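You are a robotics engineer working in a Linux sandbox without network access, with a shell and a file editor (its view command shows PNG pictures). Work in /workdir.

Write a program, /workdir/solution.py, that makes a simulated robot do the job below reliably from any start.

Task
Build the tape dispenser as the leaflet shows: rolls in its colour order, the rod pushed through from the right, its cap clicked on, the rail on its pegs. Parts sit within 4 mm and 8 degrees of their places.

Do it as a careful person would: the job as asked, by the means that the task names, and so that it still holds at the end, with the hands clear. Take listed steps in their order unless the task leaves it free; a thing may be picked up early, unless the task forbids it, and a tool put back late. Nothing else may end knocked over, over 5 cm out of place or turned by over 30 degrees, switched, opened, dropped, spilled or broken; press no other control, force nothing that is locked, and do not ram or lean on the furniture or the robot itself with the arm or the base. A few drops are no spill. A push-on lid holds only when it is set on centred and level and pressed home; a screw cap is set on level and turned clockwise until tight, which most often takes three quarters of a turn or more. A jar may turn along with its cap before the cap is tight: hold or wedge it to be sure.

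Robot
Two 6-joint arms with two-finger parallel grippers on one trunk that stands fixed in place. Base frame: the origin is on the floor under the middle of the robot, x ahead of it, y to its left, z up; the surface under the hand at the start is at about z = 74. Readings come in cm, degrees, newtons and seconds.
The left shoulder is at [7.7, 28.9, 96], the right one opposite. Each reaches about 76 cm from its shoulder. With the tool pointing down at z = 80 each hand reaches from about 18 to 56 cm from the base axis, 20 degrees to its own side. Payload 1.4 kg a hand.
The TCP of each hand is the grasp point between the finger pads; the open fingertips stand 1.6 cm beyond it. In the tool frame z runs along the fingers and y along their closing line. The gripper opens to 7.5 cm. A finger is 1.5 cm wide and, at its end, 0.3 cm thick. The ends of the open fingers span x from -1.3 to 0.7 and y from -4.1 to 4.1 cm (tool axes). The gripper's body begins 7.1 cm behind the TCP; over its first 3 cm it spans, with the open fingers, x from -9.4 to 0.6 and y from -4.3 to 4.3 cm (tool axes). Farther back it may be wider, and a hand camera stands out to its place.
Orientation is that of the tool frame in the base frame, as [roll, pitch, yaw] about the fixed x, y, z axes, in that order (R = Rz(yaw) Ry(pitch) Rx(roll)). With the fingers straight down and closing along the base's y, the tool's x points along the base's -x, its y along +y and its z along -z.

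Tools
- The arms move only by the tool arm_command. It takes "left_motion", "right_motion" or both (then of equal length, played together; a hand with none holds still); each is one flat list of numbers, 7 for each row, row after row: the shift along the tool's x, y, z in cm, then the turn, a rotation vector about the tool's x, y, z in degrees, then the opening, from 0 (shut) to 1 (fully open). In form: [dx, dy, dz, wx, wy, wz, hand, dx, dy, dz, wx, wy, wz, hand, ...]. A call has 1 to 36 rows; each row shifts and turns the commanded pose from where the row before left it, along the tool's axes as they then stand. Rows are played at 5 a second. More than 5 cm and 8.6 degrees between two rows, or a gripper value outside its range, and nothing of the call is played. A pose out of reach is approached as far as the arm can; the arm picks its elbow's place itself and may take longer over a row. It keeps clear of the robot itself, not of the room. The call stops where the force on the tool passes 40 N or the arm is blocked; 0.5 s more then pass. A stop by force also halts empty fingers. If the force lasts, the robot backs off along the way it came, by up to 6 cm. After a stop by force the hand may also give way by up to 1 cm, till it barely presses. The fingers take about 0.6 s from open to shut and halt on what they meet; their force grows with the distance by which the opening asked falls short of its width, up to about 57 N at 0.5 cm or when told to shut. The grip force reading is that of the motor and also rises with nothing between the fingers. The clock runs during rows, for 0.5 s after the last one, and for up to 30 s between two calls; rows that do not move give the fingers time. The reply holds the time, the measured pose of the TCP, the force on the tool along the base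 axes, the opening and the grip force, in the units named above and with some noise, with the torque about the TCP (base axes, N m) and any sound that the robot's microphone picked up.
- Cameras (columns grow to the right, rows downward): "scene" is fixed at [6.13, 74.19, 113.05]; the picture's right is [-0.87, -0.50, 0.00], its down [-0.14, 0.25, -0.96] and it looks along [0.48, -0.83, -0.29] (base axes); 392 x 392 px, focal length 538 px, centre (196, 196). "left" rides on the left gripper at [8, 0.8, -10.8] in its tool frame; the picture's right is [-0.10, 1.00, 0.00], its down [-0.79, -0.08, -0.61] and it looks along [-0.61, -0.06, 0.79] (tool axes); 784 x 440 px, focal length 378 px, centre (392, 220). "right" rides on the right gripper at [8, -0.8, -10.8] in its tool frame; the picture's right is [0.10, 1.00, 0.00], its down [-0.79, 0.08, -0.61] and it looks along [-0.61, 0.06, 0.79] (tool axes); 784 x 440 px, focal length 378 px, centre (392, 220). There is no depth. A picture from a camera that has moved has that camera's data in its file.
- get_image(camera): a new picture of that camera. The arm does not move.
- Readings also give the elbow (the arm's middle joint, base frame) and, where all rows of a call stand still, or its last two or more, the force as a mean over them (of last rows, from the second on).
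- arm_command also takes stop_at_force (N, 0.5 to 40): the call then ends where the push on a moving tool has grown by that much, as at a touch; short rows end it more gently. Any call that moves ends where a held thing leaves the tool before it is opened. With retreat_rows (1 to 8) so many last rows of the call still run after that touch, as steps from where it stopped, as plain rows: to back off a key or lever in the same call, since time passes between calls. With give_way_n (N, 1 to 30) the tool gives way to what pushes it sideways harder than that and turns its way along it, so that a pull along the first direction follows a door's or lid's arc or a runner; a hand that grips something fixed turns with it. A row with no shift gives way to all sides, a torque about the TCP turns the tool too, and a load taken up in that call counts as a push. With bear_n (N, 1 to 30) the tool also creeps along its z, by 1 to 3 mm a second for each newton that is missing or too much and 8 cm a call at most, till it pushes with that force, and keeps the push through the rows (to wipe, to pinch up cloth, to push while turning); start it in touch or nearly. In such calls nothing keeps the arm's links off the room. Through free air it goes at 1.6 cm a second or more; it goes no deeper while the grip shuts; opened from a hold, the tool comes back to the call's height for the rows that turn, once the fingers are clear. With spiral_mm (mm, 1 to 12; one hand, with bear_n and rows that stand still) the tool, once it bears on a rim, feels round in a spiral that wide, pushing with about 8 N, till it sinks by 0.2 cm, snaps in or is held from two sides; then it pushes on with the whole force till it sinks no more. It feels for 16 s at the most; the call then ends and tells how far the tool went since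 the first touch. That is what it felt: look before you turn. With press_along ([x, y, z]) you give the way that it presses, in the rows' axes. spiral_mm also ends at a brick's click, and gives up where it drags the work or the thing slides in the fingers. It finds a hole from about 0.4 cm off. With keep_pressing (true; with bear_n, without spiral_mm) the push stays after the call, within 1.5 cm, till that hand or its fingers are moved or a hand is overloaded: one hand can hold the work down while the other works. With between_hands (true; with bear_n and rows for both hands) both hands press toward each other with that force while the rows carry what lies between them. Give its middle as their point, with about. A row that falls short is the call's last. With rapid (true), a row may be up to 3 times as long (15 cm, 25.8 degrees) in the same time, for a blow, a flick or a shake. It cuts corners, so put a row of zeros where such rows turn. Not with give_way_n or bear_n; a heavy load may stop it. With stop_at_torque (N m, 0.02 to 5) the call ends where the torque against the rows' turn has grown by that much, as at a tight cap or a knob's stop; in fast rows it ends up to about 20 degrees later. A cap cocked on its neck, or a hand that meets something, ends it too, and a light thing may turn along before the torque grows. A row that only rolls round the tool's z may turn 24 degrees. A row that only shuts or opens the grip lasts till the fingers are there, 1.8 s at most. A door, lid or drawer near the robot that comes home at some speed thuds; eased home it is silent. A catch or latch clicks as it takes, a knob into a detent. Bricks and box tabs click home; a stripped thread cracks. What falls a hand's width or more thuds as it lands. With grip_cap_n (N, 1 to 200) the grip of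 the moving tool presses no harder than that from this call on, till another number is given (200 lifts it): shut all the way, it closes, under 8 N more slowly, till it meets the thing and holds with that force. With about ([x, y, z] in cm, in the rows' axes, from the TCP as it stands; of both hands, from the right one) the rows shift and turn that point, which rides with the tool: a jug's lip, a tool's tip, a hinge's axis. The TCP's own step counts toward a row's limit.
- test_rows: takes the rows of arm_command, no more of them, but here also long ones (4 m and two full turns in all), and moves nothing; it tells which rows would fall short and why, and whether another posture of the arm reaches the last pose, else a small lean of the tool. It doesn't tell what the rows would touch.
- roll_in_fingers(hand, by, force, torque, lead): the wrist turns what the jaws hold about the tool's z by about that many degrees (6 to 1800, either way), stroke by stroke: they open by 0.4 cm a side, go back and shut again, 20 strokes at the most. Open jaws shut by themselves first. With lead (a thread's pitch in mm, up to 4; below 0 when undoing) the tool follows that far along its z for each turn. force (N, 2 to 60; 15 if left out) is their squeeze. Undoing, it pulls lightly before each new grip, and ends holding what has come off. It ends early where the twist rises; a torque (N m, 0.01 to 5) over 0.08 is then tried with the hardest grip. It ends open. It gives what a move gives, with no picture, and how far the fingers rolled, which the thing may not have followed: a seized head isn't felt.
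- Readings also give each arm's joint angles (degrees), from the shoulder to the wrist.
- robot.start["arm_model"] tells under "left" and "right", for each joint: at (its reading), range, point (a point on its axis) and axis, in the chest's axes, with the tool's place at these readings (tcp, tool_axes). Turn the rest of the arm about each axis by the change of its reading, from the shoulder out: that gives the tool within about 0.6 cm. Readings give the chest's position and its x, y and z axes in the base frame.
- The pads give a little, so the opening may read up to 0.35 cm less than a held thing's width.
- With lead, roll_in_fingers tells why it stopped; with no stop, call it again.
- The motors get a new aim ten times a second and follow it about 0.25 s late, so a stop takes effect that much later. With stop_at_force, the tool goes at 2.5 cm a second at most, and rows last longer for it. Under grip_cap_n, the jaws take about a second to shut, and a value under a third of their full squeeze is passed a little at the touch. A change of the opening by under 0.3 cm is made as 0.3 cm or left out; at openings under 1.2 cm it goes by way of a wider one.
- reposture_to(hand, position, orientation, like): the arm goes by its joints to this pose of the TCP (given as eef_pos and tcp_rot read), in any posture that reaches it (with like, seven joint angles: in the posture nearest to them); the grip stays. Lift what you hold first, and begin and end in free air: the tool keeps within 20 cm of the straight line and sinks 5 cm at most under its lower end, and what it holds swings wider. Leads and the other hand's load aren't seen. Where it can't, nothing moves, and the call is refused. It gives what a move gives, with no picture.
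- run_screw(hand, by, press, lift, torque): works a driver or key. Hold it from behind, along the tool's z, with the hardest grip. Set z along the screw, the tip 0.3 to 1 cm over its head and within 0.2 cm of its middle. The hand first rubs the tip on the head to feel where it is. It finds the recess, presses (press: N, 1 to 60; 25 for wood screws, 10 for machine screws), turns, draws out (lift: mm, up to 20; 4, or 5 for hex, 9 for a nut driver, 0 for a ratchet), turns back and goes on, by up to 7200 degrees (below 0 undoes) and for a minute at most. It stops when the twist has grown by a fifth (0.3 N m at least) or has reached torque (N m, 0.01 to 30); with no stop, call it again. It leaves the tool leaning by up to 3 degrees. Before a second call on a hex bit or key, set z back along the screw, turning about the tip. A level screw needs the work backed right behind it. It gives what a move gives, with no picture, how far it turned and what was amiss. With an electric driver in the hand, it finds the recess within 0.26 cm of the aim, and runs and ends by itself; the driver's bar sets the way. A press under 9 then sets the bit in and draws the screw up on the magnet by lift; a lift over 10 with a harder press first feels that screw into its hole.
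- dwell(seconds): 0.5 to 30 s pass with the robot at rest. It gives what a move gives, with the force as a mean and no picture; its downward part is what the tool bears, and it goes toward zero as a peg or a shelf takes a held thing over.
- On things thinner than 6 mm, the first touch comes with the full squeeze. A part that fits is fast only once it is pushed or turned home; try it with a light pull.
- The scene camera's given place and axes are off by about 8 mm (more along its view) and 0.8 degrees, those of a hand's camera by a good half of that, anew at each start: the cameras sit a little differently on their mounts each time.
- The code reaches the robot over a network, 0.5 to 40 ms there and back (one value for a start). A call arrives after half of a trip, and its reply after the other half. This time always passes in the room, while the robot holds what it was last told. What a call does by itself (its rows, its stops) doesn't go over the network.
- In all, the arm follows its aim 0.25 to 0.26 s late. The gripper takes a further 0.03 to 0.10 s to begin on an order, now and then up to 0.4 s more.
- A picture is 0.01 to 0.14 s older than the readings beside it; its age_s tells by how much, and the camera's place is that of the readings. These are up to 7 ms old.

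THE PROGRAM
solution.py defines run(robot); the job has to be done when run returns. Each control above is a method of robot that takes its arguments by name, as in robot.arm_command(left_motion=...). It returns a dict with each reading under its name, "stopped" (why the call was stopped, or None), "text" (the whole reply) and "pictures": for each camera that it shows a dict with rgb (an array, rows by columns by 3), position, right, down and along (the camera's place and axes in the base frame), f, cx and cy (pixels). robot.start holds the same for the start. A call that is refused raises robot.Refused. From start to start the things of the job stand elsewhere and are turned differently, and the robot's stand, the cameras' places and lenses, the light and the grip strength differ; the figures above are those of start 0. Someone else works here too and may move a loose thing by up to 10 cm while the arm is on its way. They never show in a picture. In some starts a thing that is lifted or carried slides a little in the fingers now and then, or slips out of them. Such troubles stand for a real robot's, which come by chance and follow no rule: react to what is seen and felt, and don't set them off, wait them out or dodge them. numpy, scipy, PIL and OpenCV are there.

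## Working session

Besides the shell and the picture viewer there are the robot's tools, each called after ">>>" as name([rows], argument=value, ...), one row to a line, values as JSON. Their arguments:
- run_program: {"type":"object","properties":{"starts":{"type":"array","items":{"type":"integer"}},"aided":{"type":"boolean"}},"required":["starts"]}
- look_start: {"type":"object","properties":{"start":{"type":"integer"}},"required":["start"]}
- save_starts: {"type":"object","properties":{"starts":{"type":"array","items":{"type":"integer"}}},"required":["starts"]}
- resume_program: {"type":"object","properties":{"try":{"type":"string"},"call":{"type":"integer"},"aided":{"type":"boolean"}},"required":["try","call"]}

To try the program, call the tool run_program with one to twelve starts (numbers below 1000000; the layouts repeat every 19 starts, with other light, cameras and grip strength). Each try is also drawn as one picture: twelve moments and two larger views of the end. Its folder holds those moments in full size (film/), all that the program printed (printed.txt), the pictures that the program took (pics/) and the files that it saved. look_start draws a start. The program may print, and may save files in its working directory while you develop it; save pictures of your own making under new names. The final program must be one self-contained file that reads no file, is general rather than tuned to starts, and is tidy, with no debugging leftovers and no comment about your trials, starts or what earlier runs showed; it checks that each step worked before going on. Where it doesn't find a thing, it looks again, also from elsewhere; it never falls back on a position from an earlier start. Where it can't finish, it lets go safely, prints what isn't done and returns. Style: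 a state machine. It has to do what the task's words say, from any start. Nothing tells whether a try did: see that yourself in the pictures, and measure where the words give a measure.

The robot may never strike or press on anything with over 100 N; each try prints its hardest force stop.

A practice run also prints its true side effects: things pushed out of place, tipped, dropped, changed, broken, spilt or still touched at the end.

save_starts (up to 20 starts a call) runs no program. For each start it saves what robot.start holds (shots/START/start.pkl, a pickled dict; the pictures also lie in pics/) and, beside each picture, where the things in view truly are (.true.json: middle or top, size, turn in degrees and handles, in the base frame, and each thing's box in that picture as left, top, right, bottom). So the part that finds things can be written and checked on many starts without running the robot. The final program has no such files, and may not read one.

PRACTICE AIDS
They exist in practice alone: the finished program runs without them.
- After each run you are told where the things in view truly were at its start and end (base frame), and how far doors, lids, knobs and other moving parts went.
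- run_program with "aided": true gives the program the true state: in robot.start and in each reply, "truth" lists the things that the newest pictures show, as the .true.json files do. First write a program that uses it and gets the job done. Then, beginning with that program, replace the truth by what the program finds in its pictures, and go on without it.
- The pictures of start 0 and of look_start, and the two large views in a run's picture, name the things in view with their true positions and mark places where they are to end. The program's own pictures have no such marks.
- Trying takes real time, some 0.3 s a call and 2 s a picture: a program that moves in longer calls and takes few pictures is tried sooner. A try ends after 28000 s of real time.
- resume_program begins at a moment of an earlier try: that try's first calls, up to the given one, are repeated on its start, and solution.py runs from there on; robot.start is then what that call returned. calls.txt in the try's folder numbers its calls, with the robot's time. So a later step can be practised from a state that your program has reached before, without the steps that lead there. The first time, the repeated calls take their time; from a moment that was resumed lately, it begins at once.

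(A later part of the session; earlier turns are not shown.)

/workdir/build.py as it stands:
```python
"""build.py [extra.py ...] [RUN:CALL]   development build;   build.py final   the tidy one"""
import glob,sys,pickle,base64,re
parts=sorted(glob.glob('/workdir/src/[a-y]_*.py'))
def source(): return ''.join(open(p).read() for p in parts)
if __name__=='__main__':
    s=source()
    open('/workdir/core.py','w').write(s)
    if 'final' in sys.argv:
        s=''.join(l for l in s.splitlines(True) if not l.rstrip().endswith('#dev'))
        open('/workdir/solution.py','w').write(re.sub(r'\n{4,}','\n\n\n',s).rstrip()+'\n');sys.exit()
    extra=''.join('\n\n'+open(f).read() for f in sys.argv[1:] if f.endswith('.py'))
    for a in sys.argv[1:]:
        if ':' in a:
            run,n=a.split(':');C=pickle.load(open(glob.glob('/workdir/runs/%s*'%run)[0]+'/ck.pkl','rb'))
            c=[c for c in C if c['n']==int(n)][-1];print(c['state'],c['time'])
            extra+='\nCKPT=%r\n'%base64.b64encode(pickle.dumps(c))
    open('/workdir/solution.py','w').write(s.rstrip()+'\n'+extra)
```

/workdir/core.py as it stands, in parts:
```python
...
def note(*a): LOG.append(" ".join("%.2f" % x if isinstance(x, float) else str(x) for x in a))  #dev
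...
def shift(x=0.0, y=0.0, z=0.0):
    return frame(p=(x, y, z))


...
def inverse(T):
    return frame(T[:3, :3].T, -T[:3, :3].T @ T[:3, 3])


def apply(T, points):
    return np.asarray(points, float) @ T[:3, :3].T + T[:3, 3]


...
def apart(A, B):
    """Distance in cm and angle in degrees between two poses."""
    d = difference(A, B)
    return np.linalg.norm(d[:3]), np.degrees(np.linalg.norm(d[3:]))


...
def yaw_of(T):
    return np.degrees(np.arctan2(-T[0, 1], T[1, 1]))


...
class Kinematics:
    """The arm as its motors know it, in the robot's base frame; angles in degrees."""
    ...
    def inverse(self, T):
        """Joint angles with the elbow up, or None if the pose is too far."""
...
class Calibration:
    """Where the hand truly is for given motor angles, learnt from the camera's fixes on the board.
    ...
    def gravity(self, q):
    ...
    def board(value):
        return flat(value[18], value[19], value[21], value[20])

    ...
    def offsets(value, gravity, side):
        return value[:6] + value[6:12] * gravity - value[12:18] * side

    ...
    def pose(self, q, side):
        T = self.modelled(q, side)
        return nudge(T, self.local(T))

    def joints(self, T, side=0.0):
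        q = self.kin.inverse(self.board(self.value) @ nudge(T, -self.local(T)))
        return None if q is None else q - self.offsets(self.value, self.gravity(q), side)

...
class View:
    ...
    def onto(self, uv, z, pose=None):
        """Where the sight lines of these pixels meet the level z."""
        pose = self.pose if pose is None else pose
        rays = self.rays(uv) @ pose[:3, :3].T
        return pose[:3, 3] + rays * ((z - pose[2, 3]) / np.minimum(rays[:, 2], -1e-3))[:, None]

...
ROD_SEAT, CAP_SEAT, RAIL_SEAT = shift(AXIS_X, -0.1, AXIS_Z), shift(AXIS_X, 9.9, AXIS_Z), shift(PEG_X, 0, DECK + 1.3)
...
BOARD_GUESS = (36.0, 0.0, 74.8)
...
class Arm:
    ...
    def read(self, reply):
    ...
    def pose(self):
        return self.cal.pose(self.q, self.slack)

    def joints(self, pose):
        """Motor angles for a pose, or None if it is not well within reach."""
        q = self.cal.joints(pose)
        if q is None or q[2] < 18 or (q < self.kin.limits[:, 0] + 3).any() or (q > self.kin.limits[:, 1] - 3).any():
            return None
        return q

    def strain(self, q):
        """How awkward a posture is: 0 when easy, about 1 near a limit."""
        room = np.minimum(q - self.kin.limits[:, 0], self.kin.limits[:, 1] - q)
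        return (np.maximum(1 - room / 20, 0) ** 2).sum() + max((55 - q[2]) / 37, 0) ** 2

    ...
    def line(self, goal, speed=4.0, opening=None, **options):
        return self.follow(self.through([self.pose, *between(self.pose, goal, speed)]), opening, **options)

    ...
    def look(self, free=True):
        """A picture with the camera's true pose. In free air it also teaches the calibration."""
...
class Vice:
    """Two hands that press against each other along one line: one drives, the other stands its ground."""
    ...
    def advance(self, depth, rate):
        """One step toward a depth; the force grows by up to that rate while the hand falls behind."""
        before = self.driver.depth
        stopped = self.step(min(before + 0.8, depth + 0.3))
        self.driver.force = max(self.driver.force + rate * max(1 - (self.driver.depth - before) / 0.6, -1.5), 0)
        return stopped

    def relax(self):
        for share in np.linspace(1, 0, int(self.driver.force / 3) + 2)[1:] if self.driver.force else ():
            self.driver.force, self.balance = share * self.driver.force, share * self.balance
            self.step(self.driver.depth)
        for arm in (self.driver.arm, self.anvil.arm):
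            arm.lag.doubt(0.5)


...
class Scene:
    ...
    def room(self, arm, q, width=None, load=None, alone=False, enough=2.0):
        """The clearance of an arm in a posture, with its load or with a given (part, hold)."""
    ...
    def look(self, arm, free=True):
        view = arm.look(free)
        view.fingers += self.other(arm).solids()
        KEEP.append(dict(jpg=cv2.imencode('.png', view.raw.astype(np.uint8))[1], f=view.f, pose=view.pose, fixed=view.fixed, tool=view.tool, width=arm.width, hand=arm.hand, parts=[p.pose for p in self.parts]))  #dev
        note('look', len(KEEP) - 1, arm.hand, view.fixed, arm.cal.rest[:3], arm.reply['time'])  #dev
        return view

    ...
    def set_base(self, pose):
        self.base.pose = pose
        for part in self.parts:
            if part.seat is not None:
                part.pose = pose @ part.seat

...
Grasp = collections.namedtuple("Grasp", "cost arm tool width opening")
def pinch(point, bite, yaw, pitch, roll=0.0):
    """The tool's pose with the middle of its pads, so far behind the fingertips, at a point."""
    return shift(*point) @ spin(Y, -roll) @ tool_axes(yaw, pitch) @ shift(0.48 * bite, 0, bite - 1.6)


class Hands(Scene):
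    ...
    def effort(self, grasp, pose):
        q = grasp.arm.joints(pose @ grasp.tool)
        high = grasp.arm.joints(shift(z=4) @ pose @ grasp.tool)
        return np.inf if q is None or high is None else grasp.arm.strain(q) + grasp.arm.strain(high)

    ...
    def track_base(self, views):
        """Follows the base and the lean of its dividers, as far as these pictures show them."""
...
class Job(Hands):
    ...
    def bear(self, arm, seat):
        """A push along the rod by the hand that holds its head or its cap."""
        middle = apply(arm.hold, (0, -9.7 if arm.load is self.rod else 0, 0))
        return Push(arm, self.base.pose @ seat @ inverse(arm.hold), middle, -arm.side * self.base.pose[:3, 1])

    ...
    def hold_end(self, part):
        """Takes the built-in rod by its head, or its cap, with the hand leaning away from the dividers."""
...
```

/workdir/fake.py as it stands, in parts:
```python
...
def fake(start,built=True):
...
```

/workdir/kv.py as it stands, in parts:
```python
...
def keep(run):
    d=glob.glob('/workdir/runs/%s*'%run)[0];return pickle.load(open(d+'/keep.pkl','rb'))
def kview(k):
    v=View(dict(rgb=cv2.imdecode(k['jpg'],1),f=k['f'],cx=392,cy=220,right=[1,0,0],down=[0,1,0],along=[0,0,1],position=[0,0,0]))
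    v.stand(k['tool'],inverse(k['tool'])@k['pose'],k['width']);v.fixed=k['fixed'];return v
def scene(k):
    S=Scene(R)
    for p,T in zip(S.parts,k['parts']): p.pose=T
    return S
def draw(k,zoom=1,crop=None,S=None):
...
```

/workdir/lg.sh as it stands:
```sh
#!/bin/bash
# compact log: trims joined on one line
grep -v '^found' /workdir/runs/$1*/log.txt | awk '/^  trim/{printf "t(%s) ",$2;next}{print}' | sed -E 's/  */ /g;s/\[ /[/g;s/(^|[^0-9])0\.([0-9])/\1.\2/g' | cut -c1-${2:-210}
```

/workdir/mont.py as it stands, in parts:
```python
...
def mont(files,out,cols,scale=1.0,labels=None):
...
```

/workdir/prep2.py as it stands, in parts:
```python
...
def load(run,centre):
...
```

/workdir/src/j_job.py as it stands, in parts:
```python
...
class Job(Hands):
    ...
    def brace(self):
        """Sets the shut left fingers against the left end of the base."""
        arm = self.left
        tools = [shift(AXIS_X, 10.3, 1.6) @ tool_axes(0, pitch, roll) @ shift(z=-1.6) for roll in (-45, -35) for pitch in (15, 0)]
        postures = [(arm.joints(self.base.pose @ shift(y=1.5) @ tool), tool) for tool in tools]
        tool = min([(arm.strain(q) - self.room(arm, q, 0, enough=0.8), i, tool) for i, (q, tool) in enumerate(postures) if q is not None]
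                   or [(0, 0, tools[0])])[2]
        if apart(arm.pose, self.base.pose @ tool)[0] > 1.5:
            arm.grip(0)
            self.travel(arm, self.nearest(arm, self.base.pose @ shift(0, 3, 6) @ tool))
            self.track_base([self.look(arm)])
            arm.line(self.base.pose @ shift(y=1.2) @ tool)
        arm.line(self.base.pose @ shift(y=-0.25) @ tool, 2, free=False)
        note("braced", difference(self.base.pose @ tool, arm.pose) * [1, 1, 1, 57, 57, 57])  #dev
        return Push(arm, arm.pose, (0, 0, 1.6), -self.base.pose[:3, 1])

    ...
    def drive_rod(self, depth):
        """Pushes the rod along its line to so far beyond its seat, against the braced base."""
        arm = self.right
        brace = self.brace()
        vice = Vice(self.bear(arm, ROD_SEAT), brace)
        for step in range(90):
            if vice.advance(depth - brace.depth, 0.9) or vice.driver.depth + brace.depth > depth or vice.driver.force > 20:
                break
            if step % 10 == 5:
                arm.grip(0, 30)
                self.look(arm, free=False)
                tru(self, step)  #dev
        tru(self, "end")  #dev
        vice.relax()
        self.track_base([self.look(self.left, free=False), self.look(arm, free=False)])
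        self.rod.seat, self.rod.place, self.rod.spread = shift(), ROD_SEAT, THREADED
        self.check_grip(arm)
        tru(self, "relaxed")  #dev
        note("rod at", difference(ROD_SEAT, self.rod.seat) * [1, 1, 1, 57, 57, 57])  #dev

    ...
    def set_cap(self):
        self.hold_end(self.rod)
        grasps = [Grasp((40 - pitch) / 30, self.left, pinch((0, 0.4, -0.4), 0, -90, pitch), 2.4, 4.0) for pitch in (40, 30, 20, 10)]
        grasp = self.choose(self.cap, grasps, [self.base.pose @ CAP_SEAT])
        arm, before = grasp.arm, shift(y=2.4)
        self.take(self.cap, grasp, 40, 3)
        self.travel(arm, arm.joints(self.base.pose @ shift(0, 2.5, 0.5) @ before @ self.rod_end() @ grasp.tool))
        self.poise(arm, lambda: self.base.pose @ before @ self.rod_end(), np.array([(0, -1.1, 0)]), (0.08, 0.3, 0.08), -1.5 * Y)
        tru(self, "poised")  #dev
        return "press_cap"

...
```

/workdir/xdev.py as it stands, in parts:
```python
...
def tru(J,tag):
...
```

View /workdir/v/a.png

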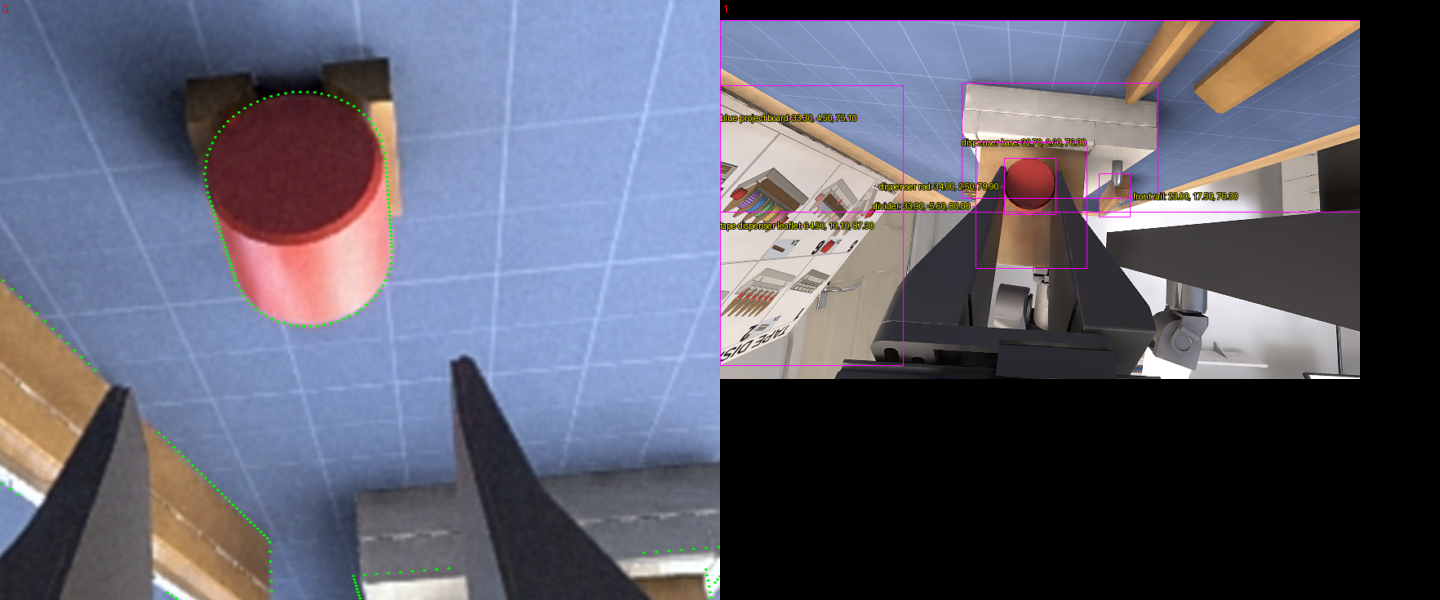

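```bash
cd /workdir && python3 - <<'E'
from kv import *
K=keep('032');v=kview(K[0]);S=scene(K[0]);print(S.cap.pose[:3,3])
P=lambda *p:np.array([p])/3+(280,60)
for name,p in dict(b_out=(388,58),b_in=(323,64),b2_in=(251,73),b2_out=(187,80)).items(): print(name,v.onto(P(*p),0)[0]-S.cap.pose[:3,3])
for z in (0.5,0.7,0.8,0.9,1.0,1.1,1.2): print(z,v.onto(P(391,99),z)[0]-S.cap.pose[:3,3],v.onto(P(401,213),z)[0]-S.cap.pose[:3,3],v.onto(P(186,120),z)[0]-S.cap.pose[:3,3])
for pitch in (10,20,30,40):
    T=pinch((0,0.4,-0.4),0,-90,pitch);print(pitch,apply(T,[(0.6,0,1.6),(-0.55,0,1.6)]))
E
```

```text
[-5.01 22.45  1.4 ]
b_out [ 1.36  1.32 -1.4 ]
b_in [ 0.48  1.34 -1.4 ]
b2_in [-0.5   1.32 -1.4 ]
b2_out [-1.37  1.32 -1.4 ]
0.5 [ 1.35  1.1  -0.9 ] [ 1.37 -1.53 -0.9 ] [-1.43  1.12 -0.9 ]
0.7 [ 1.35  1.34 -0.7 ] [ 1.37 -1.24 -0.7 ] [-1.38  1.36 -0.7 ]
0.8 [ 1.35  1.46 -0.6 ] [ 1.37 -1.1  -0.6 ] [-1.35  1.48 -0.6 ]
0.9 [ 1.35  1.58 -0.5 ] [ 1.37 -0.95 -0.5 ] [-1.33  1.6  -0.5 ]
1.0 [ 1.35  1.7  -0.4 ] [ 1.37 -0.81 -0.4 ] [-1.3   1.72 -0.4 ]
1.1 [ 1.35  1.82 -0.3 ] [ 1.36 -0.66 -0.3 ] [-1.28  1.84 -0.3 ]
1.2 [ 1.34  1.94 -0.2 ] [ 1.36 -0.52 -0.2 ] [-1.25  1.96 -0.2 ]
10 [[-0.    0.99 -0.5 ]
 [ 0.   -0.14 -0.3 ]]
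20 [[-0.    0.96 -0.61]
 [ 0.   -0.12 -0.21]]
30 [[-0.    0.92 -0.7 ]
 [ 0.   -0.08 -0.12]]
40 [[-0.    0.86 -0.79]
 [ 0.   -0.02 -0.05]]
```

```bash
cd /workdir && python3 - <<'E'
p='src/j_job.py';s=open(p).read()
s=s.replace('''        grasps = [Grasp((40 - pitch) / 30, self.left, pinch((0, 0.4, -0.4), 0, -90, pitch), 2.4, 4.0) for pitch in (40, 30, 20, 10)]
''','''        grasps = [Grasp(abs(pitch - 24) / 20, self.left, pinch((0, 0.4, pitch / 100 - 0.42), 0, -90, pitch), 2.4, 4.0)
                  for pitch in (10, 20, 30)]
''')
s=s.replace('''        if apart(arm.pose, self.base.pose @ tool)[0] > 1.5:
''','''        if apart(arm.pose, self.base.pose @ shift(y=2) @ tool)[0] > 1.5:
''')
s=s.replace('''            arm.line(self.base.pose @ shift(y=1.2) @ tool)
''','''            arm.line(self.base.pose @ shift(y=2) @ tool)
''')
s=s.replace('''        vice.relax()
        self.track_base([self.look(self.left, free=False), self.look(arm, free=False)])
''','''        vice.relax()
        self.left.line(shift(*-2 * brace.way) @ self.left.pose)
        self.track_base([self.look(self.left), self.look(arm, free=False)])
''')
open(p,'w').write(s)
E
python3 build.py xdev.py 031:335
```

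```text
home_rod 582.1
```

>>> resume_program(try="031_start11", call=335, aided=true)

```text
start 11: the program ran to its end; ended at 656 s after 71 calls; force stops 0; side effects: tape rod is still touched; tape cap is still touched; picture: runs/033_start11/film.png
truly, at the start (base frame, cm): dispenser base middle [38.6, 6.0, 76.8], turned -90.0 degrees; divider middle [41.3, 43.0, 78.5], turned -90.0 degrees; divider middle [41.3, 39.0, 78.5], turned -90.0 degrees; divider middle [41.3, 35.0, 78.5], turned -90.0 degrees; divider middle [41.3, 31.0, 78.5], turned -90.0 degrees; divider middle [41.3, 27.0, 78.5], turned -90.0 degrees; divider middle [41.3, 23.0, 78.5], turned -90.0 degrees; washi tape middle [27.7, -22.7, 77.2], turned -180.0 degrees; washi tape middle [27.7, -33.9, 77.2], turned -180.0 degrees; washi tape middle [27.8, -11.5, 77.2], turned -180.0 degrees; washi tape middle [27.7, -28.3, 77.2], turned -180.0 degrees; washi tape middle [27.8, -17.1, 77.2], turned -180.0 degrees; dispenser rod middle [45.7, -22.2, 76.2], turned -91.0 degrees; front rail middle [23.0, 17.5, 76.3], turned -81.0 degrees; end cap middle [28.3, 27.0, 76.2], turned -90.0 degrees; blue project board middle [33.3, 4.5, 75.1], turned -90.0 degrees
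truly, at the end (base frame, cm): dispenser base middle [32.6, 3.2, 76.8], turned -90.0 degrees; divider middle [33.9, 11.5, 80.0], turned 90.0 degrees; divider middle [33.8, 8.3, 80.0], turned 90.0 degrees; divider middle [33.8, 4.9, 80.0], turned 90.0 degrees; divider middle [33.8, 1.5, 80.0], turned -90.0 degrees; divider middle [33.9, -1.7, 80.0], turned -90.0 degrees; divider middle [33.8, -5.1, 80.0], turned -90.0 degrees; dispenser rod middle [33.9, 2.9, 80.0], turned -168.0 degrees; front rail middle [23.0, 17.5, 76.3], turned -81.0 degrees; end cap middle [34.0, 13.3, 80.1], turned -80.0 degrees; blue project board middle [33.3, 4.5, 75.1], turned -90.0 degrees; tape dispenser leaflet middle [64.5, 13.1, 87.3], turned -94.0 degrees
```

```bash
cd /workdir && ./lg.sh 033 200
```

```text
== home_rod call 335 t 582.50
look 0 right True [-.04 -.01 .03] 587.90
track [-.12 .24 .75] .87 97 -.3/1.00 1.2/.89 .5/.64 .0/.00 .0/.63 -.7/.47
relocate rod [-.06 -.53 .04 -.05 -0. -.24] 1.00 57
at grasp [-.05 .03 .1 .2 .13 -.14]
gripped 2.24 39.30 [-0. .05 .06 .22 .07 -.35]
look 1 left True [-.06 -.06 -0. ] 596.00
track [.03 -.08 -.22] .95 37 -4.4/.80 .4/1.00 -3.8/1.00 -2.4/.94 -3.8/.60 -1.1/.91
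braced [.05 -.13 -.05 .12 -.04 .14]
 vice .0 .0 -1.61 -.01 [-.05 -.04 -.15 -.31] [0. .04 0. .02] [-.7, -3.4, .5] 
 vice .4 .0 -1.45 -.01 [-.08 -.02 -.23 -.38] [-.01 .03 -0. -.06] [1.7, -5.9, 1.3] 
 vice 1.0 -.1 -1.35 .06 [-.1 .01 -.22 -.37] [-.02 .08 -.22 -.04] [-.9, -4.7, 1.2] 
 vice 1.8 -.2 -1.31 .11 [-.11 .01 -.31 -.41] [-.09 .1 -.36 -.16] [-3.7, -7.3, 2.4] 
 vice 2.6 -.5 -1.30 .18 [-.12 .03 -.31 -.41] [-0. .17 -.59 -.3 ] [-1.9, -7.6, 1.9] 
 vice 3.5 -.9 -1.27 .21 [-.13 .03 -.32 -.32] [-.01 .17 -.58 -.3 ] [-3.1, -8.2, 2.8] 
look 2 right True [.02 -.2 -.02] 608.70
TRUE 5 [32.6, 3.2] -90.00 (-.0 .4 .0/8) (-.0 .2 .0/5) (.1 .0 .0/0) (.1 -.0 .0/0) (-.0 -.1 .0/0) (-.0 .2 .0/6) rod(-.0 -1.3 -.1/89)
 vice 4.4 -1.2 -1.37 .21 [-.04 -.01 -.56 -.35] [0. .12 -.38 -.17] [-3.1, -7.9, 1.4] 
 vice 5.2 -1.6 -1.21 .21 [-.01 .01 -.48 -.09] [0. .12 -.38 -.17] [-6.7, -6.7, 2.8] 
 vice 5.9 -2.0 -1.02 .25 [.01 .07 -.19 .07] [-.01 .12 -.38 -.17] [-1.7, -8.0, 2.0] 
 vice 6.5 -2.4 -.61 .26 [.05 .06 .12 .22] [-.01 .13 -.38 -.17] [-2.6, -7.8, 2.9] 
 vice 6.8 -2.8 -.34 .26 [.06 .06 .26 .14] [-.02 .12 -.38 -.18] [-2.3, -8.2, 1.0] 
 vice 7.3 -3.2 .02 .26 [.02 .17 .5 .29] [-.02 .12 -.38 -.19] [-1.6, -8.1, .3] 
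TRUE end [32.6, 3.2] -90.00 (-.0 .4 .0/7) (-.0 .2 .0/5) (.1 .0 .0/1) (.1 -.0 .0/0) (-.0 .2 .0/5) (.1 .4 .1/9) rod(-.0 -.0 .0/90)
 vice 5.1 -2.5 -.00 .24 [.02 .15 .42 .17] [-.02 .1 -.3 -.09] [-3.4, -6.7, .8] 
 vice 1.7 -1.1 -.04 .17 [.05 .11 .15 .06] [-.03 -.04 -.04 .01] [-6.9, -5.4, 2.4] 
 vice .0 -.2 -.06 .10 [.07 .1 .06 -.05] [.03 -.07 .2 .18] [-3.5, -1.8, .8] 
look 3 left True [-.1 -.02 -.13] 620.40
look 4 right True [.03 -.16 .04] 619.00
track [-.03 -.18 .28] .84 196 -9.3/.78 -10.3/.91 -3.8/1.00 -4.8/.67 -.7/1.00 -.1/1.00
TRUE relaxed [32.6, 3.2] -90.00 (-.0 .4 .0/7) (-.0 .2 .0/5) (.1 .0 .0/1) (.1 -.0 .0/0) (.1 .2 .0/5) (.1 .4 .1/9) rod(.1 -.0 .0/90)
rod at [.09 .14 .21 .27 -.06 -.16]
== set_cap call 374 t 620.40
chose cap left .20 .20
look 5 left True [-.12 -.09 -.06] 629.70
relocate cap [-.01 -.06 -.05 0. 0. 1.24] .92 92
at grasp [-.11 .1 -.05 .22 .14 .1 ]
gripped 2.31 39.60 [.03 .09 -.11 .24 -.23 .13]
lifted 2.31 [-.26 -.08 .05 -.1 .49 -.05] [-.4, .9, -2.2]
look 6 left True [-.02 .01 -.02] 639.90
hold [-.01 -.35 .1 -.68 0. -.41] .78 51 [.04 .09 .17 3.8 0. 1.53]
track [.03 -.04 -.02] 1.00 26 -3.9/1.00 .0/.00 -.4/1.00 -1.3/1.00 1.5/.71 2.4/.96
poise [.02 2.39 .5 ]
t(1.43) t(1.73) t(.55) look 7 left True [.03 .11 -.02] 647.10
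hold [-.01 .01 0. .26 0. .24] .82 51 [.05 .09 .19 3.65 0. 1.49]
track [-.02 0. -.08] .98 43 -5.4/1.00 .0/.00 .0/.00 -2.5/1.00 .0/.00 1.1/1.00
poise [.03 -.01 -.04]
TRUE poised [32.6, 3.2] -90.00 (-.0 .4 .0/6) (-.0 .2 .0/4) (-.0 .0 .0/0) (-.0 -.0 .0/0) (.1 .1 .1/3) (.1 .3 .2/8) rod(.1 -.0 .0/89) cap(.3 2.6 .1/89)
== press_cap call 389 t 647.10
depth -.10
 vice .0 .1 -1.68 -.07 [.03 .04 -.18 .09] [.02 -.1 -.3 .02] [-.9, 1.4, .7] 
 vice .0 .2 -1.13 -.06 [-.2 .05 .12 .05] [-.02 -.13 -.3 .04] [-4.0, 2.9, .5] 
 vice .1 .4 -.58 -.13 [-.13 .04 .16 -.32] [-.05 -.15 -.39 -.11] [-2.2, 2.3, 1.4] 
 vice .2 .6 -.05 -.11 [-.09 -.03 .09 -.13] [-.06 -.14 -.4 -.06] [.7, .1, 1.3] 
 vice .3 .8 -.04 -.14 [-.09 -.03 .19 -.03] [-.02 -.13 -.22 -.15] [-2.4, 2.3, .2] 
look 8 left True [-.01 .04 -.05] 653.00
look 9 right True [.01 -.17 -0. ] 653.00
TRUE 4 [32.6, 3.2] -90.00 (-.0 .2 .0/5) (.1 .2 .0/4) (-.0 .0 .0/0) (-.0 -.0 .0/0) (-.0 -.0 .0/0) (.1 -.2 .0/2) rod(.1 -.1 -.1/89) cap(.1 .2 .1/89)
 vice 1.5 1.0 .06 -.11 [-.1 -.04 .29 -.09] [-.06 -.16 -.31 -.1 ] [-2.4, 3.0, .2] 
time: 654.4
left_eef_pos: [33.86, 13.82, 81.28]
left_tcp_rot: [179.2, 19.2, 91.5]
left_wrist_force: [-2.4, 3.0, .2]
left_ft_torque: [-.01, .0, -.03]
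left_gripper_width: 2.31
left_grip_force: 39.3

TRUE end [32.6, 3.2] -90.00 (-.0 .2 .0/5) (.1 .2 .0/4) (-.0 .0 .0/0) (-.0 -.0 .0/0) (-.0 -.0 .0/0) (.1 -.2 .0/2) rod(.1 -.2 .0/89) cap(.1 .2 .1/89)
 vice .0 .4 -.07 -.23 [-.07 -.03 .38 -.07] [.01 -.18 -.35 -.39] [-2.9, .6, .6] 
look 10 left True [-.04 -.08 -.06] 655.50
look 11 right True [-.04 -.11 .01] 655.50
track [-0. -0. .02] .87 159 1.2/.97 -6.9/.95 .0/.00 -2.1/1.00 -1.9/1.00 -2.1/1.00
TRUE relaxed [32.6, 3.2] -90.00 (-.0 .2 .0/5) (.1 .2 .0/4) (-.0 .0 .0/0) (-.0 -.0 .0/0) (-.0 -.0 .0/0) (.1 -.2 .0/2) rod(.1 -.2 .0/89) cap(.2 .2 .1/89)
== end call 406 t 655.50
```

```bash
cd /workdir && python3 - <<'E'
from kv import *
K=keep('033');ims=[draw(K[i+1 if i<8 else i]|dict(jpg=K[i]['jpg'],pose=K[i]['pose'],tool=K[i]['tool'],width=K[i]['width']),3,(290,60,500,290)) for i in (6,7,8)]
mont(ims,'v/a.png',3,0.8,[6,7,8])
E
cat > x8.py <<'E'
def experiment(J,state):
    J.hold_end(J.cap)
    tru(J,'held')
    arm=J.left
    head=J.bear(J.right,J.rod.seat)
    vice=Vice(J.bear(arm,J.cap.seat),head)
    for step in range(30):
        if vice.advance(3,1.3) or vice.driver.force>26: break
        t=arm.reply['text']
        extra=[l for l in t.splitlines() if not l.startswith(('left','right','chest','time'))]
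        if extra: note(extra)
        if step%4==3: J.look(arm,free=False),J.look(J.right,free=False),tru(J,step)
    tru(J,'end')
    vice.relax()
    J.track_base([J.look(J.left,free=False),J.look(J.right,free=False)])
    tru(J,'relaxed')
E
python3 build.py xdev.py x8.py 033:406
```

```text
end 655.5
```

View /workdir/v/a.png

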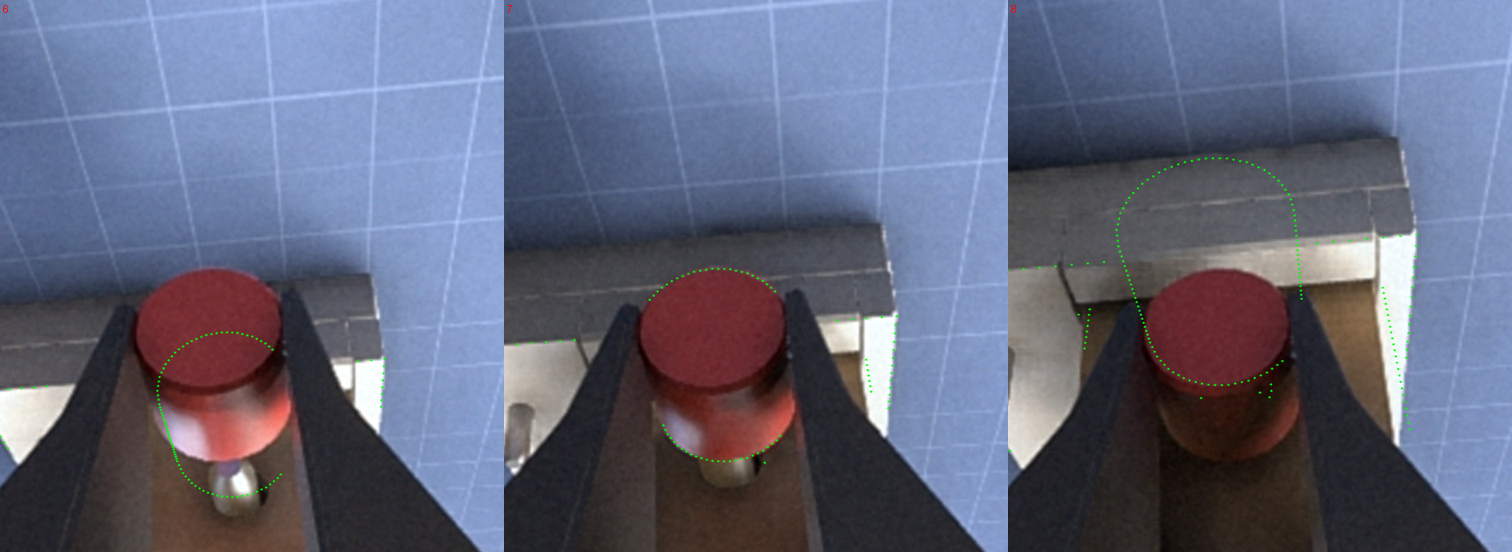

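>>> resume_program(try="033_start11", call=406, aided=true)

```text
start 11: the program ran to its end; ended at 704 s after 67 calls; force stops 0; side effects: tape rod is still touched; tape cap is still touched; picture: runs/034_start11/film.png
truly, at the start (base frame, cm): dispenser base middle [38.6, 6.0, 76.8], turned -90.0 degrees; divider middle [41.3, 43.0, 78.5], turned -90.0 degrees; divider middle [41.3, 39.0, 78.5], turned -90.0 degrees; divider middle [41.3, 35.0, 78.5], turned -90.0 degrees; divider middle [41.3, 31.0, 78.5], turned -90.0 degrees; divider middle [41.3, 27.0, 78.5], turned -90.0 degrees; divider middle [41.3, 23.0, 78.5], turned -90.0 degrees; washi tape middle [27.7, -22.7, 77.2], turned -180.0 degrees; washi tape middle [27.7, -33.9, 77.2], turned -180.0 degrees; washi tape middle [27.8, -11.5, 77.2], turned -180.0 degrees; washi tape middle [27.7, -28.3, 77.2], turned -180.0 degrees; washi tape middle [27.8, -17.1, 77.2], turned -180.0 degrees; dispenser rod middle [45.7, -22.2, 76.2], turned -91.0 degrees; front rail middle [23.0, 17.5, 76.3], turned -81.0 degrees; end cap middle [28.3, 27.0, 76.2], turned -90.0 degrees; blue project board middle [33.3, 4.5, 75.1], turned -90.0 degrees
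truly, at the end (base frame, cm): dispenser base middle [32.6, 3.2, 76.8], turned -90.0 degrees; divider middle [33.8, 11.7, 80.1], turned 90.0 degrees; divider middle [33.8, 8.3, 80.1], turned 90.0 degrees; divider middle [33.8, 4.9, 80.2], turned 90.0 degrees; divider middle [33.8, 1.6, 80.2], turned -90.0 degrees; divider middle [33.9, -1.7, 80.2], turned -90.0 degrees; divider middle [34.0, -4.8, 80.2], turned -90.0 degrees; dispenser rod middle [33.9, 3.3, 80.2], turned 178.0 degrees; front rail middle [23.0, 17.5, 76.3], turned -81.0 degrees; end cap middle [33.9, 13.5, 80.2], turned 21.0 degrees; blue project board middle [33.3, 4.5, 75.1], turned -90.0 degrees; tape dispenser leaflet middle [64.5, 13.1, 87.3], turned -94.0 degrees
```

```bash
cd /workdir && ./lg.sh 034 200
```

```text
look 0 left True [-.05 -.05 .06] 661.20
track [-.02 -.02 -.07] .88 95 -.1/.98 .4/.47 1.4/.26 1.5/.94 -4.6/.00 -.8/1.00
relocate cap [.01 .3 .08 .14 0. -.08] 1.00 119
at grasp [.04 .08 -.05 .23 -.18 .14]
gripped 2.31 40.00 [-.03 .09 -.13 .23 -.04 .31]
TRUE held [32.6, 3.2] -90.00 (-.0 .2 .0/5) (.1 .2 .0/5) (-.0 .0 .0/0) (-.0 -.0 .0/0) (-.0 -.0 .0/0) (-.0 -.1 .0/0) rod(.1 -.2 -.1/90) cap(.1 .2 .0/89)
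 vice .0 .3 .09 -.16 [.01 -.07 .71 .75] [-.06 -.16 -.49 -.22] [2.0, 3.4, .5] 
 vice 1.1 .5 .16 -.13 [.01 -.09 .81 .68] [-.06 -.16 -.51 -.13] [1.1, 4.4, 1.1] 
 vice 2.3 .7 .26 -.15 [.05 -.08 .72 .25] [-.1 -.14 -.39 -.08] [-1.2, 3.6, .4] 
 vice 3.3 .9 .34 -.14 [.1 -.07 .52 .28] [-.11 -.13 -.29 -.03] [2.4, 5.7, 1.2] 
look 1 left True [-.08 .14 -.06] 671.50
look 2 right True [.08 -.28 -.02] 671.50
TRUE 3 [32.6, 3.2] -90.00 (.1 .2 .0/4) (.1 .2 .0/4) (-.0 .0 .0/0) (-.0 -.0 .0/0) (-.0 -.0 .0/0) (.1 -.2 .0/1) rod(.1 -.4 -.2/90) cap(.2 -.0 -.2/89)
 vice 4.5 1.4 .18 -.29 [.06 -.17 .89 .19] [-.02 -.13 -.29 -.3 ] [1.7, 5.8, -1.0] 
 vice 5.7 1.8 .22 -.26 [.03 -.18 .68 .05] [-0. -.11 -.19 -.15] [.8, 7.8, -.8] 
 vice 6.9 2.2 .23 -.24 [.02 -.18 .69 -0. ] [-.03 -.12 -.11 .04] [-1.5, 7.7, -1.5] 
 vice 8.2 2.5 .26 -.21 [.02 -.15 .59 .25] [-.02 -.08 -.01 .07] [.0, 10.0, .4] 
look 3 left True [-.1 .23 -.11] 676.20
look 4 right True [.12 -.38 -.07] 676.20
TRUE 7 [32.6, 3.2] -90.00 (.1 .2 .0/4) (.1 .2 .0/4) (-.0 .0 .0/0) (-.0 -.0 .0/0) (-.0 -.0 .0/0) (.1 -.1 .0/0) rod(.1 -.3 -.2/90) cap(.1 -.0 -.2/89)
 vice 9.4 3.0 .19 -.27 [-.04 -.18 .63 .14] [0. -.11 -.2 .01] [-3.3, 10.1, -1.5] 
 vice 10.7 3.3 .21 -.23 [-.09 -.15 .53 .06] [-0. -.1 -.1 -0. ] [-1.6, 10.9, -1.2] 
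 vice 11.9 3.7 .27 -.20 [-.1 -.11 .43 .15] [-.03 -.08 -0. .05] [-.9, 14.0, -1.6] 
['heard: snap']
 vice 13.1 4.0 .32 -.20 [-.1 -.11 .23 .11] [-.05 -.06 -.01 .12] [-5.1, 12.4, .3] 
look 5 left True [-.08 .35 -.15] 681.10
look 6 right True [.15 -.41 -.11] 681.10
TRUE 11 [32.6, 3.2] -90.00 (.1 .2 .0/4) (.1 .3 .0/5) (-.0 .0 .0/1) (-.0 -.0 .0/0) (-.0 -.0 .0/0) (.1 -.1 .0/0) rod(-.0 -.3 -.1/90) cap(-.0 -.0 -.1/89)
 vice 14.3 4.3 .19 -.20 [-.06 -.13 .54 .27] [-.04 -.08 -.15 .04] [.0, 16.3, -.6] 
 vice 15.6 4.6 .23 -.16 [-.05 -.11 .55 .28] [-.06 -.04 -.04 .03] [4.1, 19.2, -1.2] 
 vice 16.8 4.7 .23 -.11 [-.08 -.1 .55 .19] [-.08 -.02 -.04 .15] [1.0, 17.9, -2.9] 
 vice 18.1 4.8 .26 -.05 [-.07 -.1 .45 .17] [-.08 -.01 .04 .25] [-.4, 20.2, -1.2] 
look 7 left True [-.12 .48 -.2 ] 686.10
look 8 right True [.2 -.52 -.17] 686.10
TRUE 15 [32.6, 3.2] -90.00 (.1 .2 .0/4) (.1 .3 .0/5) (-.0 .0 .0/1) (-.0 -.0 .0/0) (-.0 -.0 .0/0) (.1 -.1 .0/0) rod(-.0 -.2 -.1/90) cap(-.0 -.0 -.1/89)
 vice 19.4 5.0 .16 -.11 [-.04 -.13 .51 .19] [-.01 -0. .02 .05] [-1.3, 18.3, .1] 
 vice 20.6 5.0 .17 .03 [-.03 -.1 .52 .2 ] [.02 .06 .22 .17] [-.7, 23.0, -1.1] 
 vice 21.9 4.7 .20 .15 [-0. -.09 .42 .17] [.03 .09 .43 .26] [-5.5, 23.5, -1.4] 
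 vice 23.1 4.5 .24 .17 [.03 -.09 .32 .26] [.01 .1 .43 .24] [.3, 25.9, -1.8] 
look 9 left True [-.15 .57 -.24] 690.90
look 10 right True [.25 -.58 -.19] 690.90
TRUE 19 [32.6, 3.2] -90.00 (.1 .2 .0/4) (.1 .2 .0/5) (-.0 .0 .0/0) (-.0 -.0 .0/0) (-.0 -.0 .0/0) (.1 -.1 .0/0) rod(.1 -.2 .0/91) cap(.1 -.0 -.1/90)
 vice 24.3 4.3 .17 .13 [0. -.12 .62 .3 ] [.04 .09 .27 -.01] [-1.7, 26.1, -1.2] 
 vice 25.6 4.0 .22 .16 [.02 -.1 .42 .37] [0. .13 .35 .14] [-.8, 27.0, -.7] 
TRUE end [32.6, 3.2] -90.00 (.1 .2 .0/5) (.1 .2 .0/5) (-.0 .0 .0/0) (-.0 -.0 .0/0) (-.0 -.0 .0/0) (.1 -.1 .0/0) rod(.1 -.2 .0/91) cap(.1 .1 -.1/90)
 vice 23.8 3.0 -.03 .35 [-.06 -.12 .5 -.12] [.01 .18 .35 .15] [-3.6, 20.7, -.9] 
 vice 18.5 1.8 -.23 .30 [-.07 -.19 .8 -.13] [.11 .16 .08 -.02] [.4, 14.0, -1.5] 
 vice 12.3 .8 -.45 .25 [-.05 -.11 .18 -.27] [.22 .14 -.11 -.22] [-2.1, 8.2, -1.4] 
 vice 6.9 .2 -.56 .17 [-.08 -.12 .17 -.21] [.26 .04 -.39 -.42] [-.4, 2.2, -3.4] 
 vice 3.0 -.1 -.70 .10 [-.06 -.12 .16 -.04] [.25 .02 -.48 -.57] [2.0, -.2, -2.0] 
 vice 1.0 -.2 -.80 .08 [-.05 -.15 .27 .12] [.24 .01 -.51 -.46] [3.1, -.6, .3] 
 vice .2 -.0 -.82 -.02 [-.07 -.1 .06 .16] [.3 0. -.37 -.69] [1.6, -2.5, -3.1] 
 vice .0 .0 -.86 -.02 [-.08 -.07 -.14 .06] [.29 .01 -.38 -.62] [1.3, -2.9, -2.3] 
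 vice .0 .0 -.89 -.02 [-.09 -.08 -.04 .13] [.27 -.01 -.39 -.56] [2.0, -.7, -2.5] 
look 11 left True [-.12 -.1 -.03] 703.70
look 12 right True [.02 -.12 .06] 703.70
track [-0. -.02 .22] .85 198 -.4/1.00 -5.0/.81 .0/.00 .0/.00 .0/.00 .0/.00
TRUE relaxed [32.6, 3.2] -90.00 (.2 .6 .2/9) (.1 .2 .2/5) (-.0 .1 .2/1) (-.0 -.0 .2/1) (-.0 -.0 .1/1) (-.0 -.1 .1/2) rod(.1 .2 .2/90) cap(.1 .4 .2/90)
== end call 473 t 703.70
```

```bash
cd /workdir && python3 - <<'E'
from kv import *
import re
for run in ('034','031'):
  K=keep(run);d=glob.glob('runs/%s*'%run)[0];T=pickle.load(open(d+'/trace.pkl','rb'));C=pickle.load(open(d+'/ck.pkl','rb'))[-1]
  times=[float(l.split()[-1]) for l in open(d+'/log.txt') if l.startswith('look')]
  for h,hand in enumerate(('left','right')):
    kin=Kinematics(C['start'],hand);cal=Calibration(kin,BOARD_GUESS);cal.value=C['arms'][h]['cal']['value']
    for k,t in zip(K,times):
        tr=[x for x in T if x['hand']==hand and abs(x['time']-t)<0.05]
        if k['hand']!=hand or not tr or not k['fixed']: continue
        x=tr[-1];q=x['q'];qt=kin.inverse(cal.board(cal.value)@k['tool'])
        print(run,hand[0],t,x['aims'][-1]-q-x['bias'][:,0],qt-q-cal.offsets(cal.value,cal.gravity(q),0))
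E
```

```text
034 l 661.2 [-0.37 -0.49  0.71 -0.4  -0.65 -0.68] [ 0.07 -0.01 -0.07  0.2  -0.33 -0.14]
034 l 671.5 [ 1.19  0.16 -0.3  -1.57 -4.48 -0.16] [-0.32  0.12 -0.09  0.46 -0.03 -0.41]
034 l 676.2 [ 1.82 -0.34 -0.88 -2.69 -9.35  0.08] [-0.41  0.12  0.    0.48  0.1  -0.45]
034 l 681.1 [  3.    -0.43  -1.58  -4.66 -12.8    0.33] [-0.45  0.16 -0.09  0.76  0.38 -0.59]
034 l 686.1 [  3.92  -0.48  -1.84  -6.7  -17.05   0.09] [-0.64  0.22 -0.09  1.01  0.46 -0.83]
034 l 690.9 [  5.05  -0.67  -2.29  -8.06 -20.96   0.19] [-0.69  0.22 -0.15  1.29  0.71 -0.92]
034 l 703.7 [-0.32 -0.56  0.01  0.04 -0.5  -0.6 ] [ 0.14  0.14  0.08 -0.06 -0.39 -0.1 ]
034 r 671.5 [ 0.59 -0.81 -0.25 -2.94 -3.9  -0.36] [-0.2  -0.19  0.14  0.14  0.47  0.03]
034 r 676.2 [ 2.16 -1.21 -1.19 -5.77 -8.49 -0.26] [-0.27 -0.2   0.21  0.06  0.81  0.16]
034 r 681.1 [  3.49  -1.45  -2.11  -8.93 -13.15  -0.02] [-0.32 -0.21  0.23  0.02  1.1   0.28]
034 r 686.1 [  4.51  -1.51  -2.9  -12.13 -17.6   -0.02] [-0.45 -0.19  0.29 -0.04  1.36  0.38]
034 r 690.9 [  5.63  -1.57  -3.44 -14.22 -20.54  -0.08] [-0.49 -0.22  0.34 -0.14  1.6   0.49]
034 r 703.7 [-0.21 -0.04  0.65  0.83 -2.12 -1.63] [-0.05 -0.3   0.27 -0.16  0.21  0.17]
031 l 518.0 [ 0.05  0.96  0.43  0.05 -0.57  0.24] [-0.21  0.43 -0.04  0.   -1.11 -0.43]
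031 l 582.1 [-0.06  0.34  0.22 -0.27 -0.51 -0.03] [-0.43  0.85  0.02  0.11 -0.91 -0.62]
031 l 628.7 [-0.39  0.3   0.02 -0.26 -0.96 -0.53] [-0.41  0.86 -0.02  0.17 -0.92 -0.63]
031 r 530.3 [ 1.08 -0.02  0.09 -1.5  -1.24  0.65] [-0.13 -0.12  0.17 -0.13  0.13  0.12]
031 r 542.5 [ 1.76 -0.51 -0.32 -1.85 -9.67  0.64] [-0.21 -0.17  0.18 -0.13  0.52  0.2 ]
031 r 554.9 [ 1.69  0.57 -0.82 -4.13 -4.98  0.56] [-0.22 -0.09  0.13 -0.03  0.51  0.11]
031 r 567.1 [ 2.26  0.27 -1.18 -7.13 -5.98  0.99] [-0.29 -0.19  0.24  0.    0.65 -0.04]
031 r 582.1 [ 0.13 -0.6   0.68 -1.18 -0.4   0.13] [ 0.18 -0.09  0.16 -0.08  0.32  0.08]
031 r 587.9 [ 0.02 -0.78  0.88 -1.07 -0.27  0.17] [ 0.17 -0.17  0.02  0.12  0.21  0.02]
031 r 602.3 [ 1.27  0.29 -0.55 -4.06 -3.85 -0.21] [-0.23 -0.24  0.24 -0.01  0.44  0.07]
031 r 614.7 [ 2.82  0.35 -1.79 -5.79 -6.69  0.23] [-0.3  -0.29  0.34 -0.1   0.72  0.13]
031 r 628.7 [-0.25  0.06  0.57 -0.55 -1.54 -0.57] [ 0.08 -0.28  0.18  0.02  0.29  0.04]
```

```bash
cd /workdir && cat > t41.py <<'E'
from fake import *
for st in range(19):
    J=fake(st);L,R=J.arms;B=J.base.pose;out=[]
    J.rod.seat=ROD_SEAT;J.cap.seat=CAP_SEAT;J.set_base(B)
    for arm,yaw in((L,-90),(R,90),(L,90),(R,-90)):
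      for pitch in(-10,10,30):
        g=Grasp(0,arm,pinch((0,-0.3*np.sign(yaw)*-1,0.1),0,yaw,pitch),1.4,2.2)
        q=arm.joints(B@RAIL_SEAT@g.tool)
        a='--' if q is None else '%.1f/%.1f'%(arm.strain(q),J.room(arm,q,2.2,alone=True))
        e=min(J.effort(g,J.rail.pose@t) for t in J.rail.twins)
        out.append(a+'(%.1f)'%e)
      out.append('|')
    print(st,apply(inverse(L.cal.robot),J.rail.pose[:3,3])[:2].round(),round(yaw_of(J.rail.pose)),*out)
E
python3 t41.py; python3 - <<'E'
from kv import *
K=keep('033');mont([draw(K[0],3,(290,100,500,330))],'v/a.png',1,1,[0])
E
```

```text
0 [38.  2.] -165 0.0/-0.2(0.2) 0.0/0.1(0.0) 0.0/-0.4(0.0) | 0.0/-0.2(0.1) 0.0/0.1(0.0) 0.0/-0.4(0.0) | --(0.2) --(0.0) --(0.0) | --(0.1) --(0.0) --(0.0) |
1 [23. -2.] 0 0.0/-0.2(0.0) 0.0/0.1(0.0) 0.0/-0.4(0.0) | 0.0/-0.2(0.0) 0.0/0.1(0.0) 0.0/-0.4(0.0) | --(0.0) --(0.0) --(0.0) | --(0.0) --(0.0) --(0.0) |
2 [26. 12.] 150 0.0/-0.2(0.0) 0.0/0.1(0.0) 0.0/-0.4(0.0) | 0.0/-0.2(inf) 0.0/0.1(0.0) 0.0/-0.4(0.0) | --(0.0) --(0.0) --(0.0) | --(inf) --(0.0) --(0.0) |
3 [24.  5.] 31 0.0/-0.2(0.0) 0.0/0.1(0.0) 0.0/-0.4(0.0) | 0.0/-0.2(0.0) 0.0/0.1(0.0) 0.0/-0.4(0.0) | --(0.0) --(0.0) --(0.0) | --(0.0) --(0.0) --(0.0) |
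4 [35. 19.] 21 0.0/-0.2(0.0) 0.0/0.1(0.0) 0.0/-0.4(0.0) | 0.0/-0.2(inf) 0.0/0.1(inf) 0.0/-0.4(0.3) | --(0.0) --(0.0) --(0.0) | --(inf) --(inf) --(0.3) |
5 [ 33. -10.] 0 0.0/-0.2(inf) 0.0/0.1(0.0) 0.0/-0.4(0.0) | 0.0/-0.2(0.0) 0.0/0.1(0.0) 0.0/-0.4(0.0) | --(inf) --(0.0) --(0.0) | --(0.0) --(0.0) --(0.0) |
6 [23. 21.] -9 0.0/-0.2(0.0) 0.0/0.1(0.0) 0.0/-0.4(0.0) | 0.0/-0.2(inf) 0.0/0.1(inf) 0.0/-0.4(0.0) | --(0.0) --(0.0) --(0.0) | --(inf) --(inf) --(0.0) |
7 [29. -3.] -178 0.0/-0.2(0.0) 0.0/0.1(0.0) 0.0/-0.4(0.0) | 0.0/-0.2(0.0) 0.0/0.1(0.0) 0.0/-0.4(0.0) | --(0.0) --(0.0) --(0.0) | --(0.0) --(0.0) --(0.0) |
8 [22. 11.] 149 0.0/-0.2(0.0) 0.0/0.1(0.0) 0.0/-0.4(0.0) | 0.0/-0.2(inf) 0.0/0.1(0.0) 0.0/-0.4(0.0) | --(0.0) --(0.0) --(0.0) | --(inf) --(0.0) --(0.0) |
9 [27.  4.] -149 0.0/-0.2(0.0) 0.0/0.1(0.0) 0.0/-0.4(0.0) | 0.0/-0.2(0.0) 0.0/0.1(0.0) 0.0/-0.4(0.0) | --(0.0) --(0.0) --(0.0) | --(0.0) --(0.0) --(0.0) |
10 [30. -8.] 79 0.0/-0.2(0.4) 0.0/0.1(0.0) 0.0/-0.4(0.0) | 0.0/-0.2(0.0) 0.0/0.1(0.0) 0.0/-0.4(0.0) | --(0.4) --(0.0) --(0.0) | --(0.0) --(0.0) --(0.0) |
11 [23. 18.] 9 0.0/-0.2(0.0) 0.0/0.1(0.0) 0.0/-0.4(0.1) | 0.0/-0.2(inf) 0.0/0.1(0.1) 0.0/-0.4(0.0) | --(0.0) --(0.0) --(0.1) | --(inf) --(0.1) --(0.0) |
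12 [21. -6.] -7 0.0/-0.2(0.0) 0.0/0.1(0.0) 0.0/-0.4(0.0) | 0.0/-0.2(0.0) 0.0/0.1(0.0) 0.0/-0.4(0.0) | --(0.0) --(0.0) --(0.0) | --(0.0) --(0.0) --(0.0) |
13 [22. 12.] 0 0.0/-0.2(0.0) 0.0/0.1(0.0) 0.0/-0.4(0.0) | 0.0/-0.2(inf) 0.0/0.1(0.0) 0.0/-0.4(0.0) | --(0.0) --(0.0) --(0.0) | --(inf) --(0.0) --(0.0) |
14 [24. -3.] 156 0.0/-0.2(0.0) 0.0/0.1(0.0) 0.0/-0.4(0.0) | 0.0/-0.2(0.0) 0.0/0.1(0.0) 0.0/-0.4(0.0) | --(0.0) --(0.0) --(0.0) | --(0.0) --(0.0) --(0.0) |
15 [21. 14.] 26 0.0/-0.2(0.0) 0.0/0.1(0.0) 0.0/-0.4(0.4) | 0.0/-0.2(inf) 0.0/0.1(0.0) 0.0/-0.4(0.0) | --(0.0) --(0.0) --(0.4) | --(inf) --(0.0) --(0.0) |
16 [26.  6.] -174 0.0/-0.2(0.0) 0.0/0.1(0.0) 0.0/-0.4(0.0) | 0.0/-0.2(0.1) 0.0/0.1(0.0) 0.0/-0.4(0.0) | --(0.0) --(0.0) --(0.0) | --(0.1) --(0.0) --(0.0) |
17 [ 32. -12.] -4 0.0/-0.2(inf) 0.0/0.1(0.0) 0.0/-0.4(0.0) | 0.0/-0.2(0.0) 0.0/0.1(0.0) 0.0/-0.4(0.0) | --(inf) --(0.0) --(0.0) | --(0.0) --(0.0) --(0.0) |
18 [22. -6.] -167 0.0/-0.2(0.1) 0.0/0.1(0.0) 0.0/-0.4(0.0) | 0.0/-0.2(0.0) 0.0/0.1(0.0) 0.0/-0.4(0.0) | --(0.1) --(0.0) --(0.0) | --(0.0) --(0.0) --(0.0) |
```

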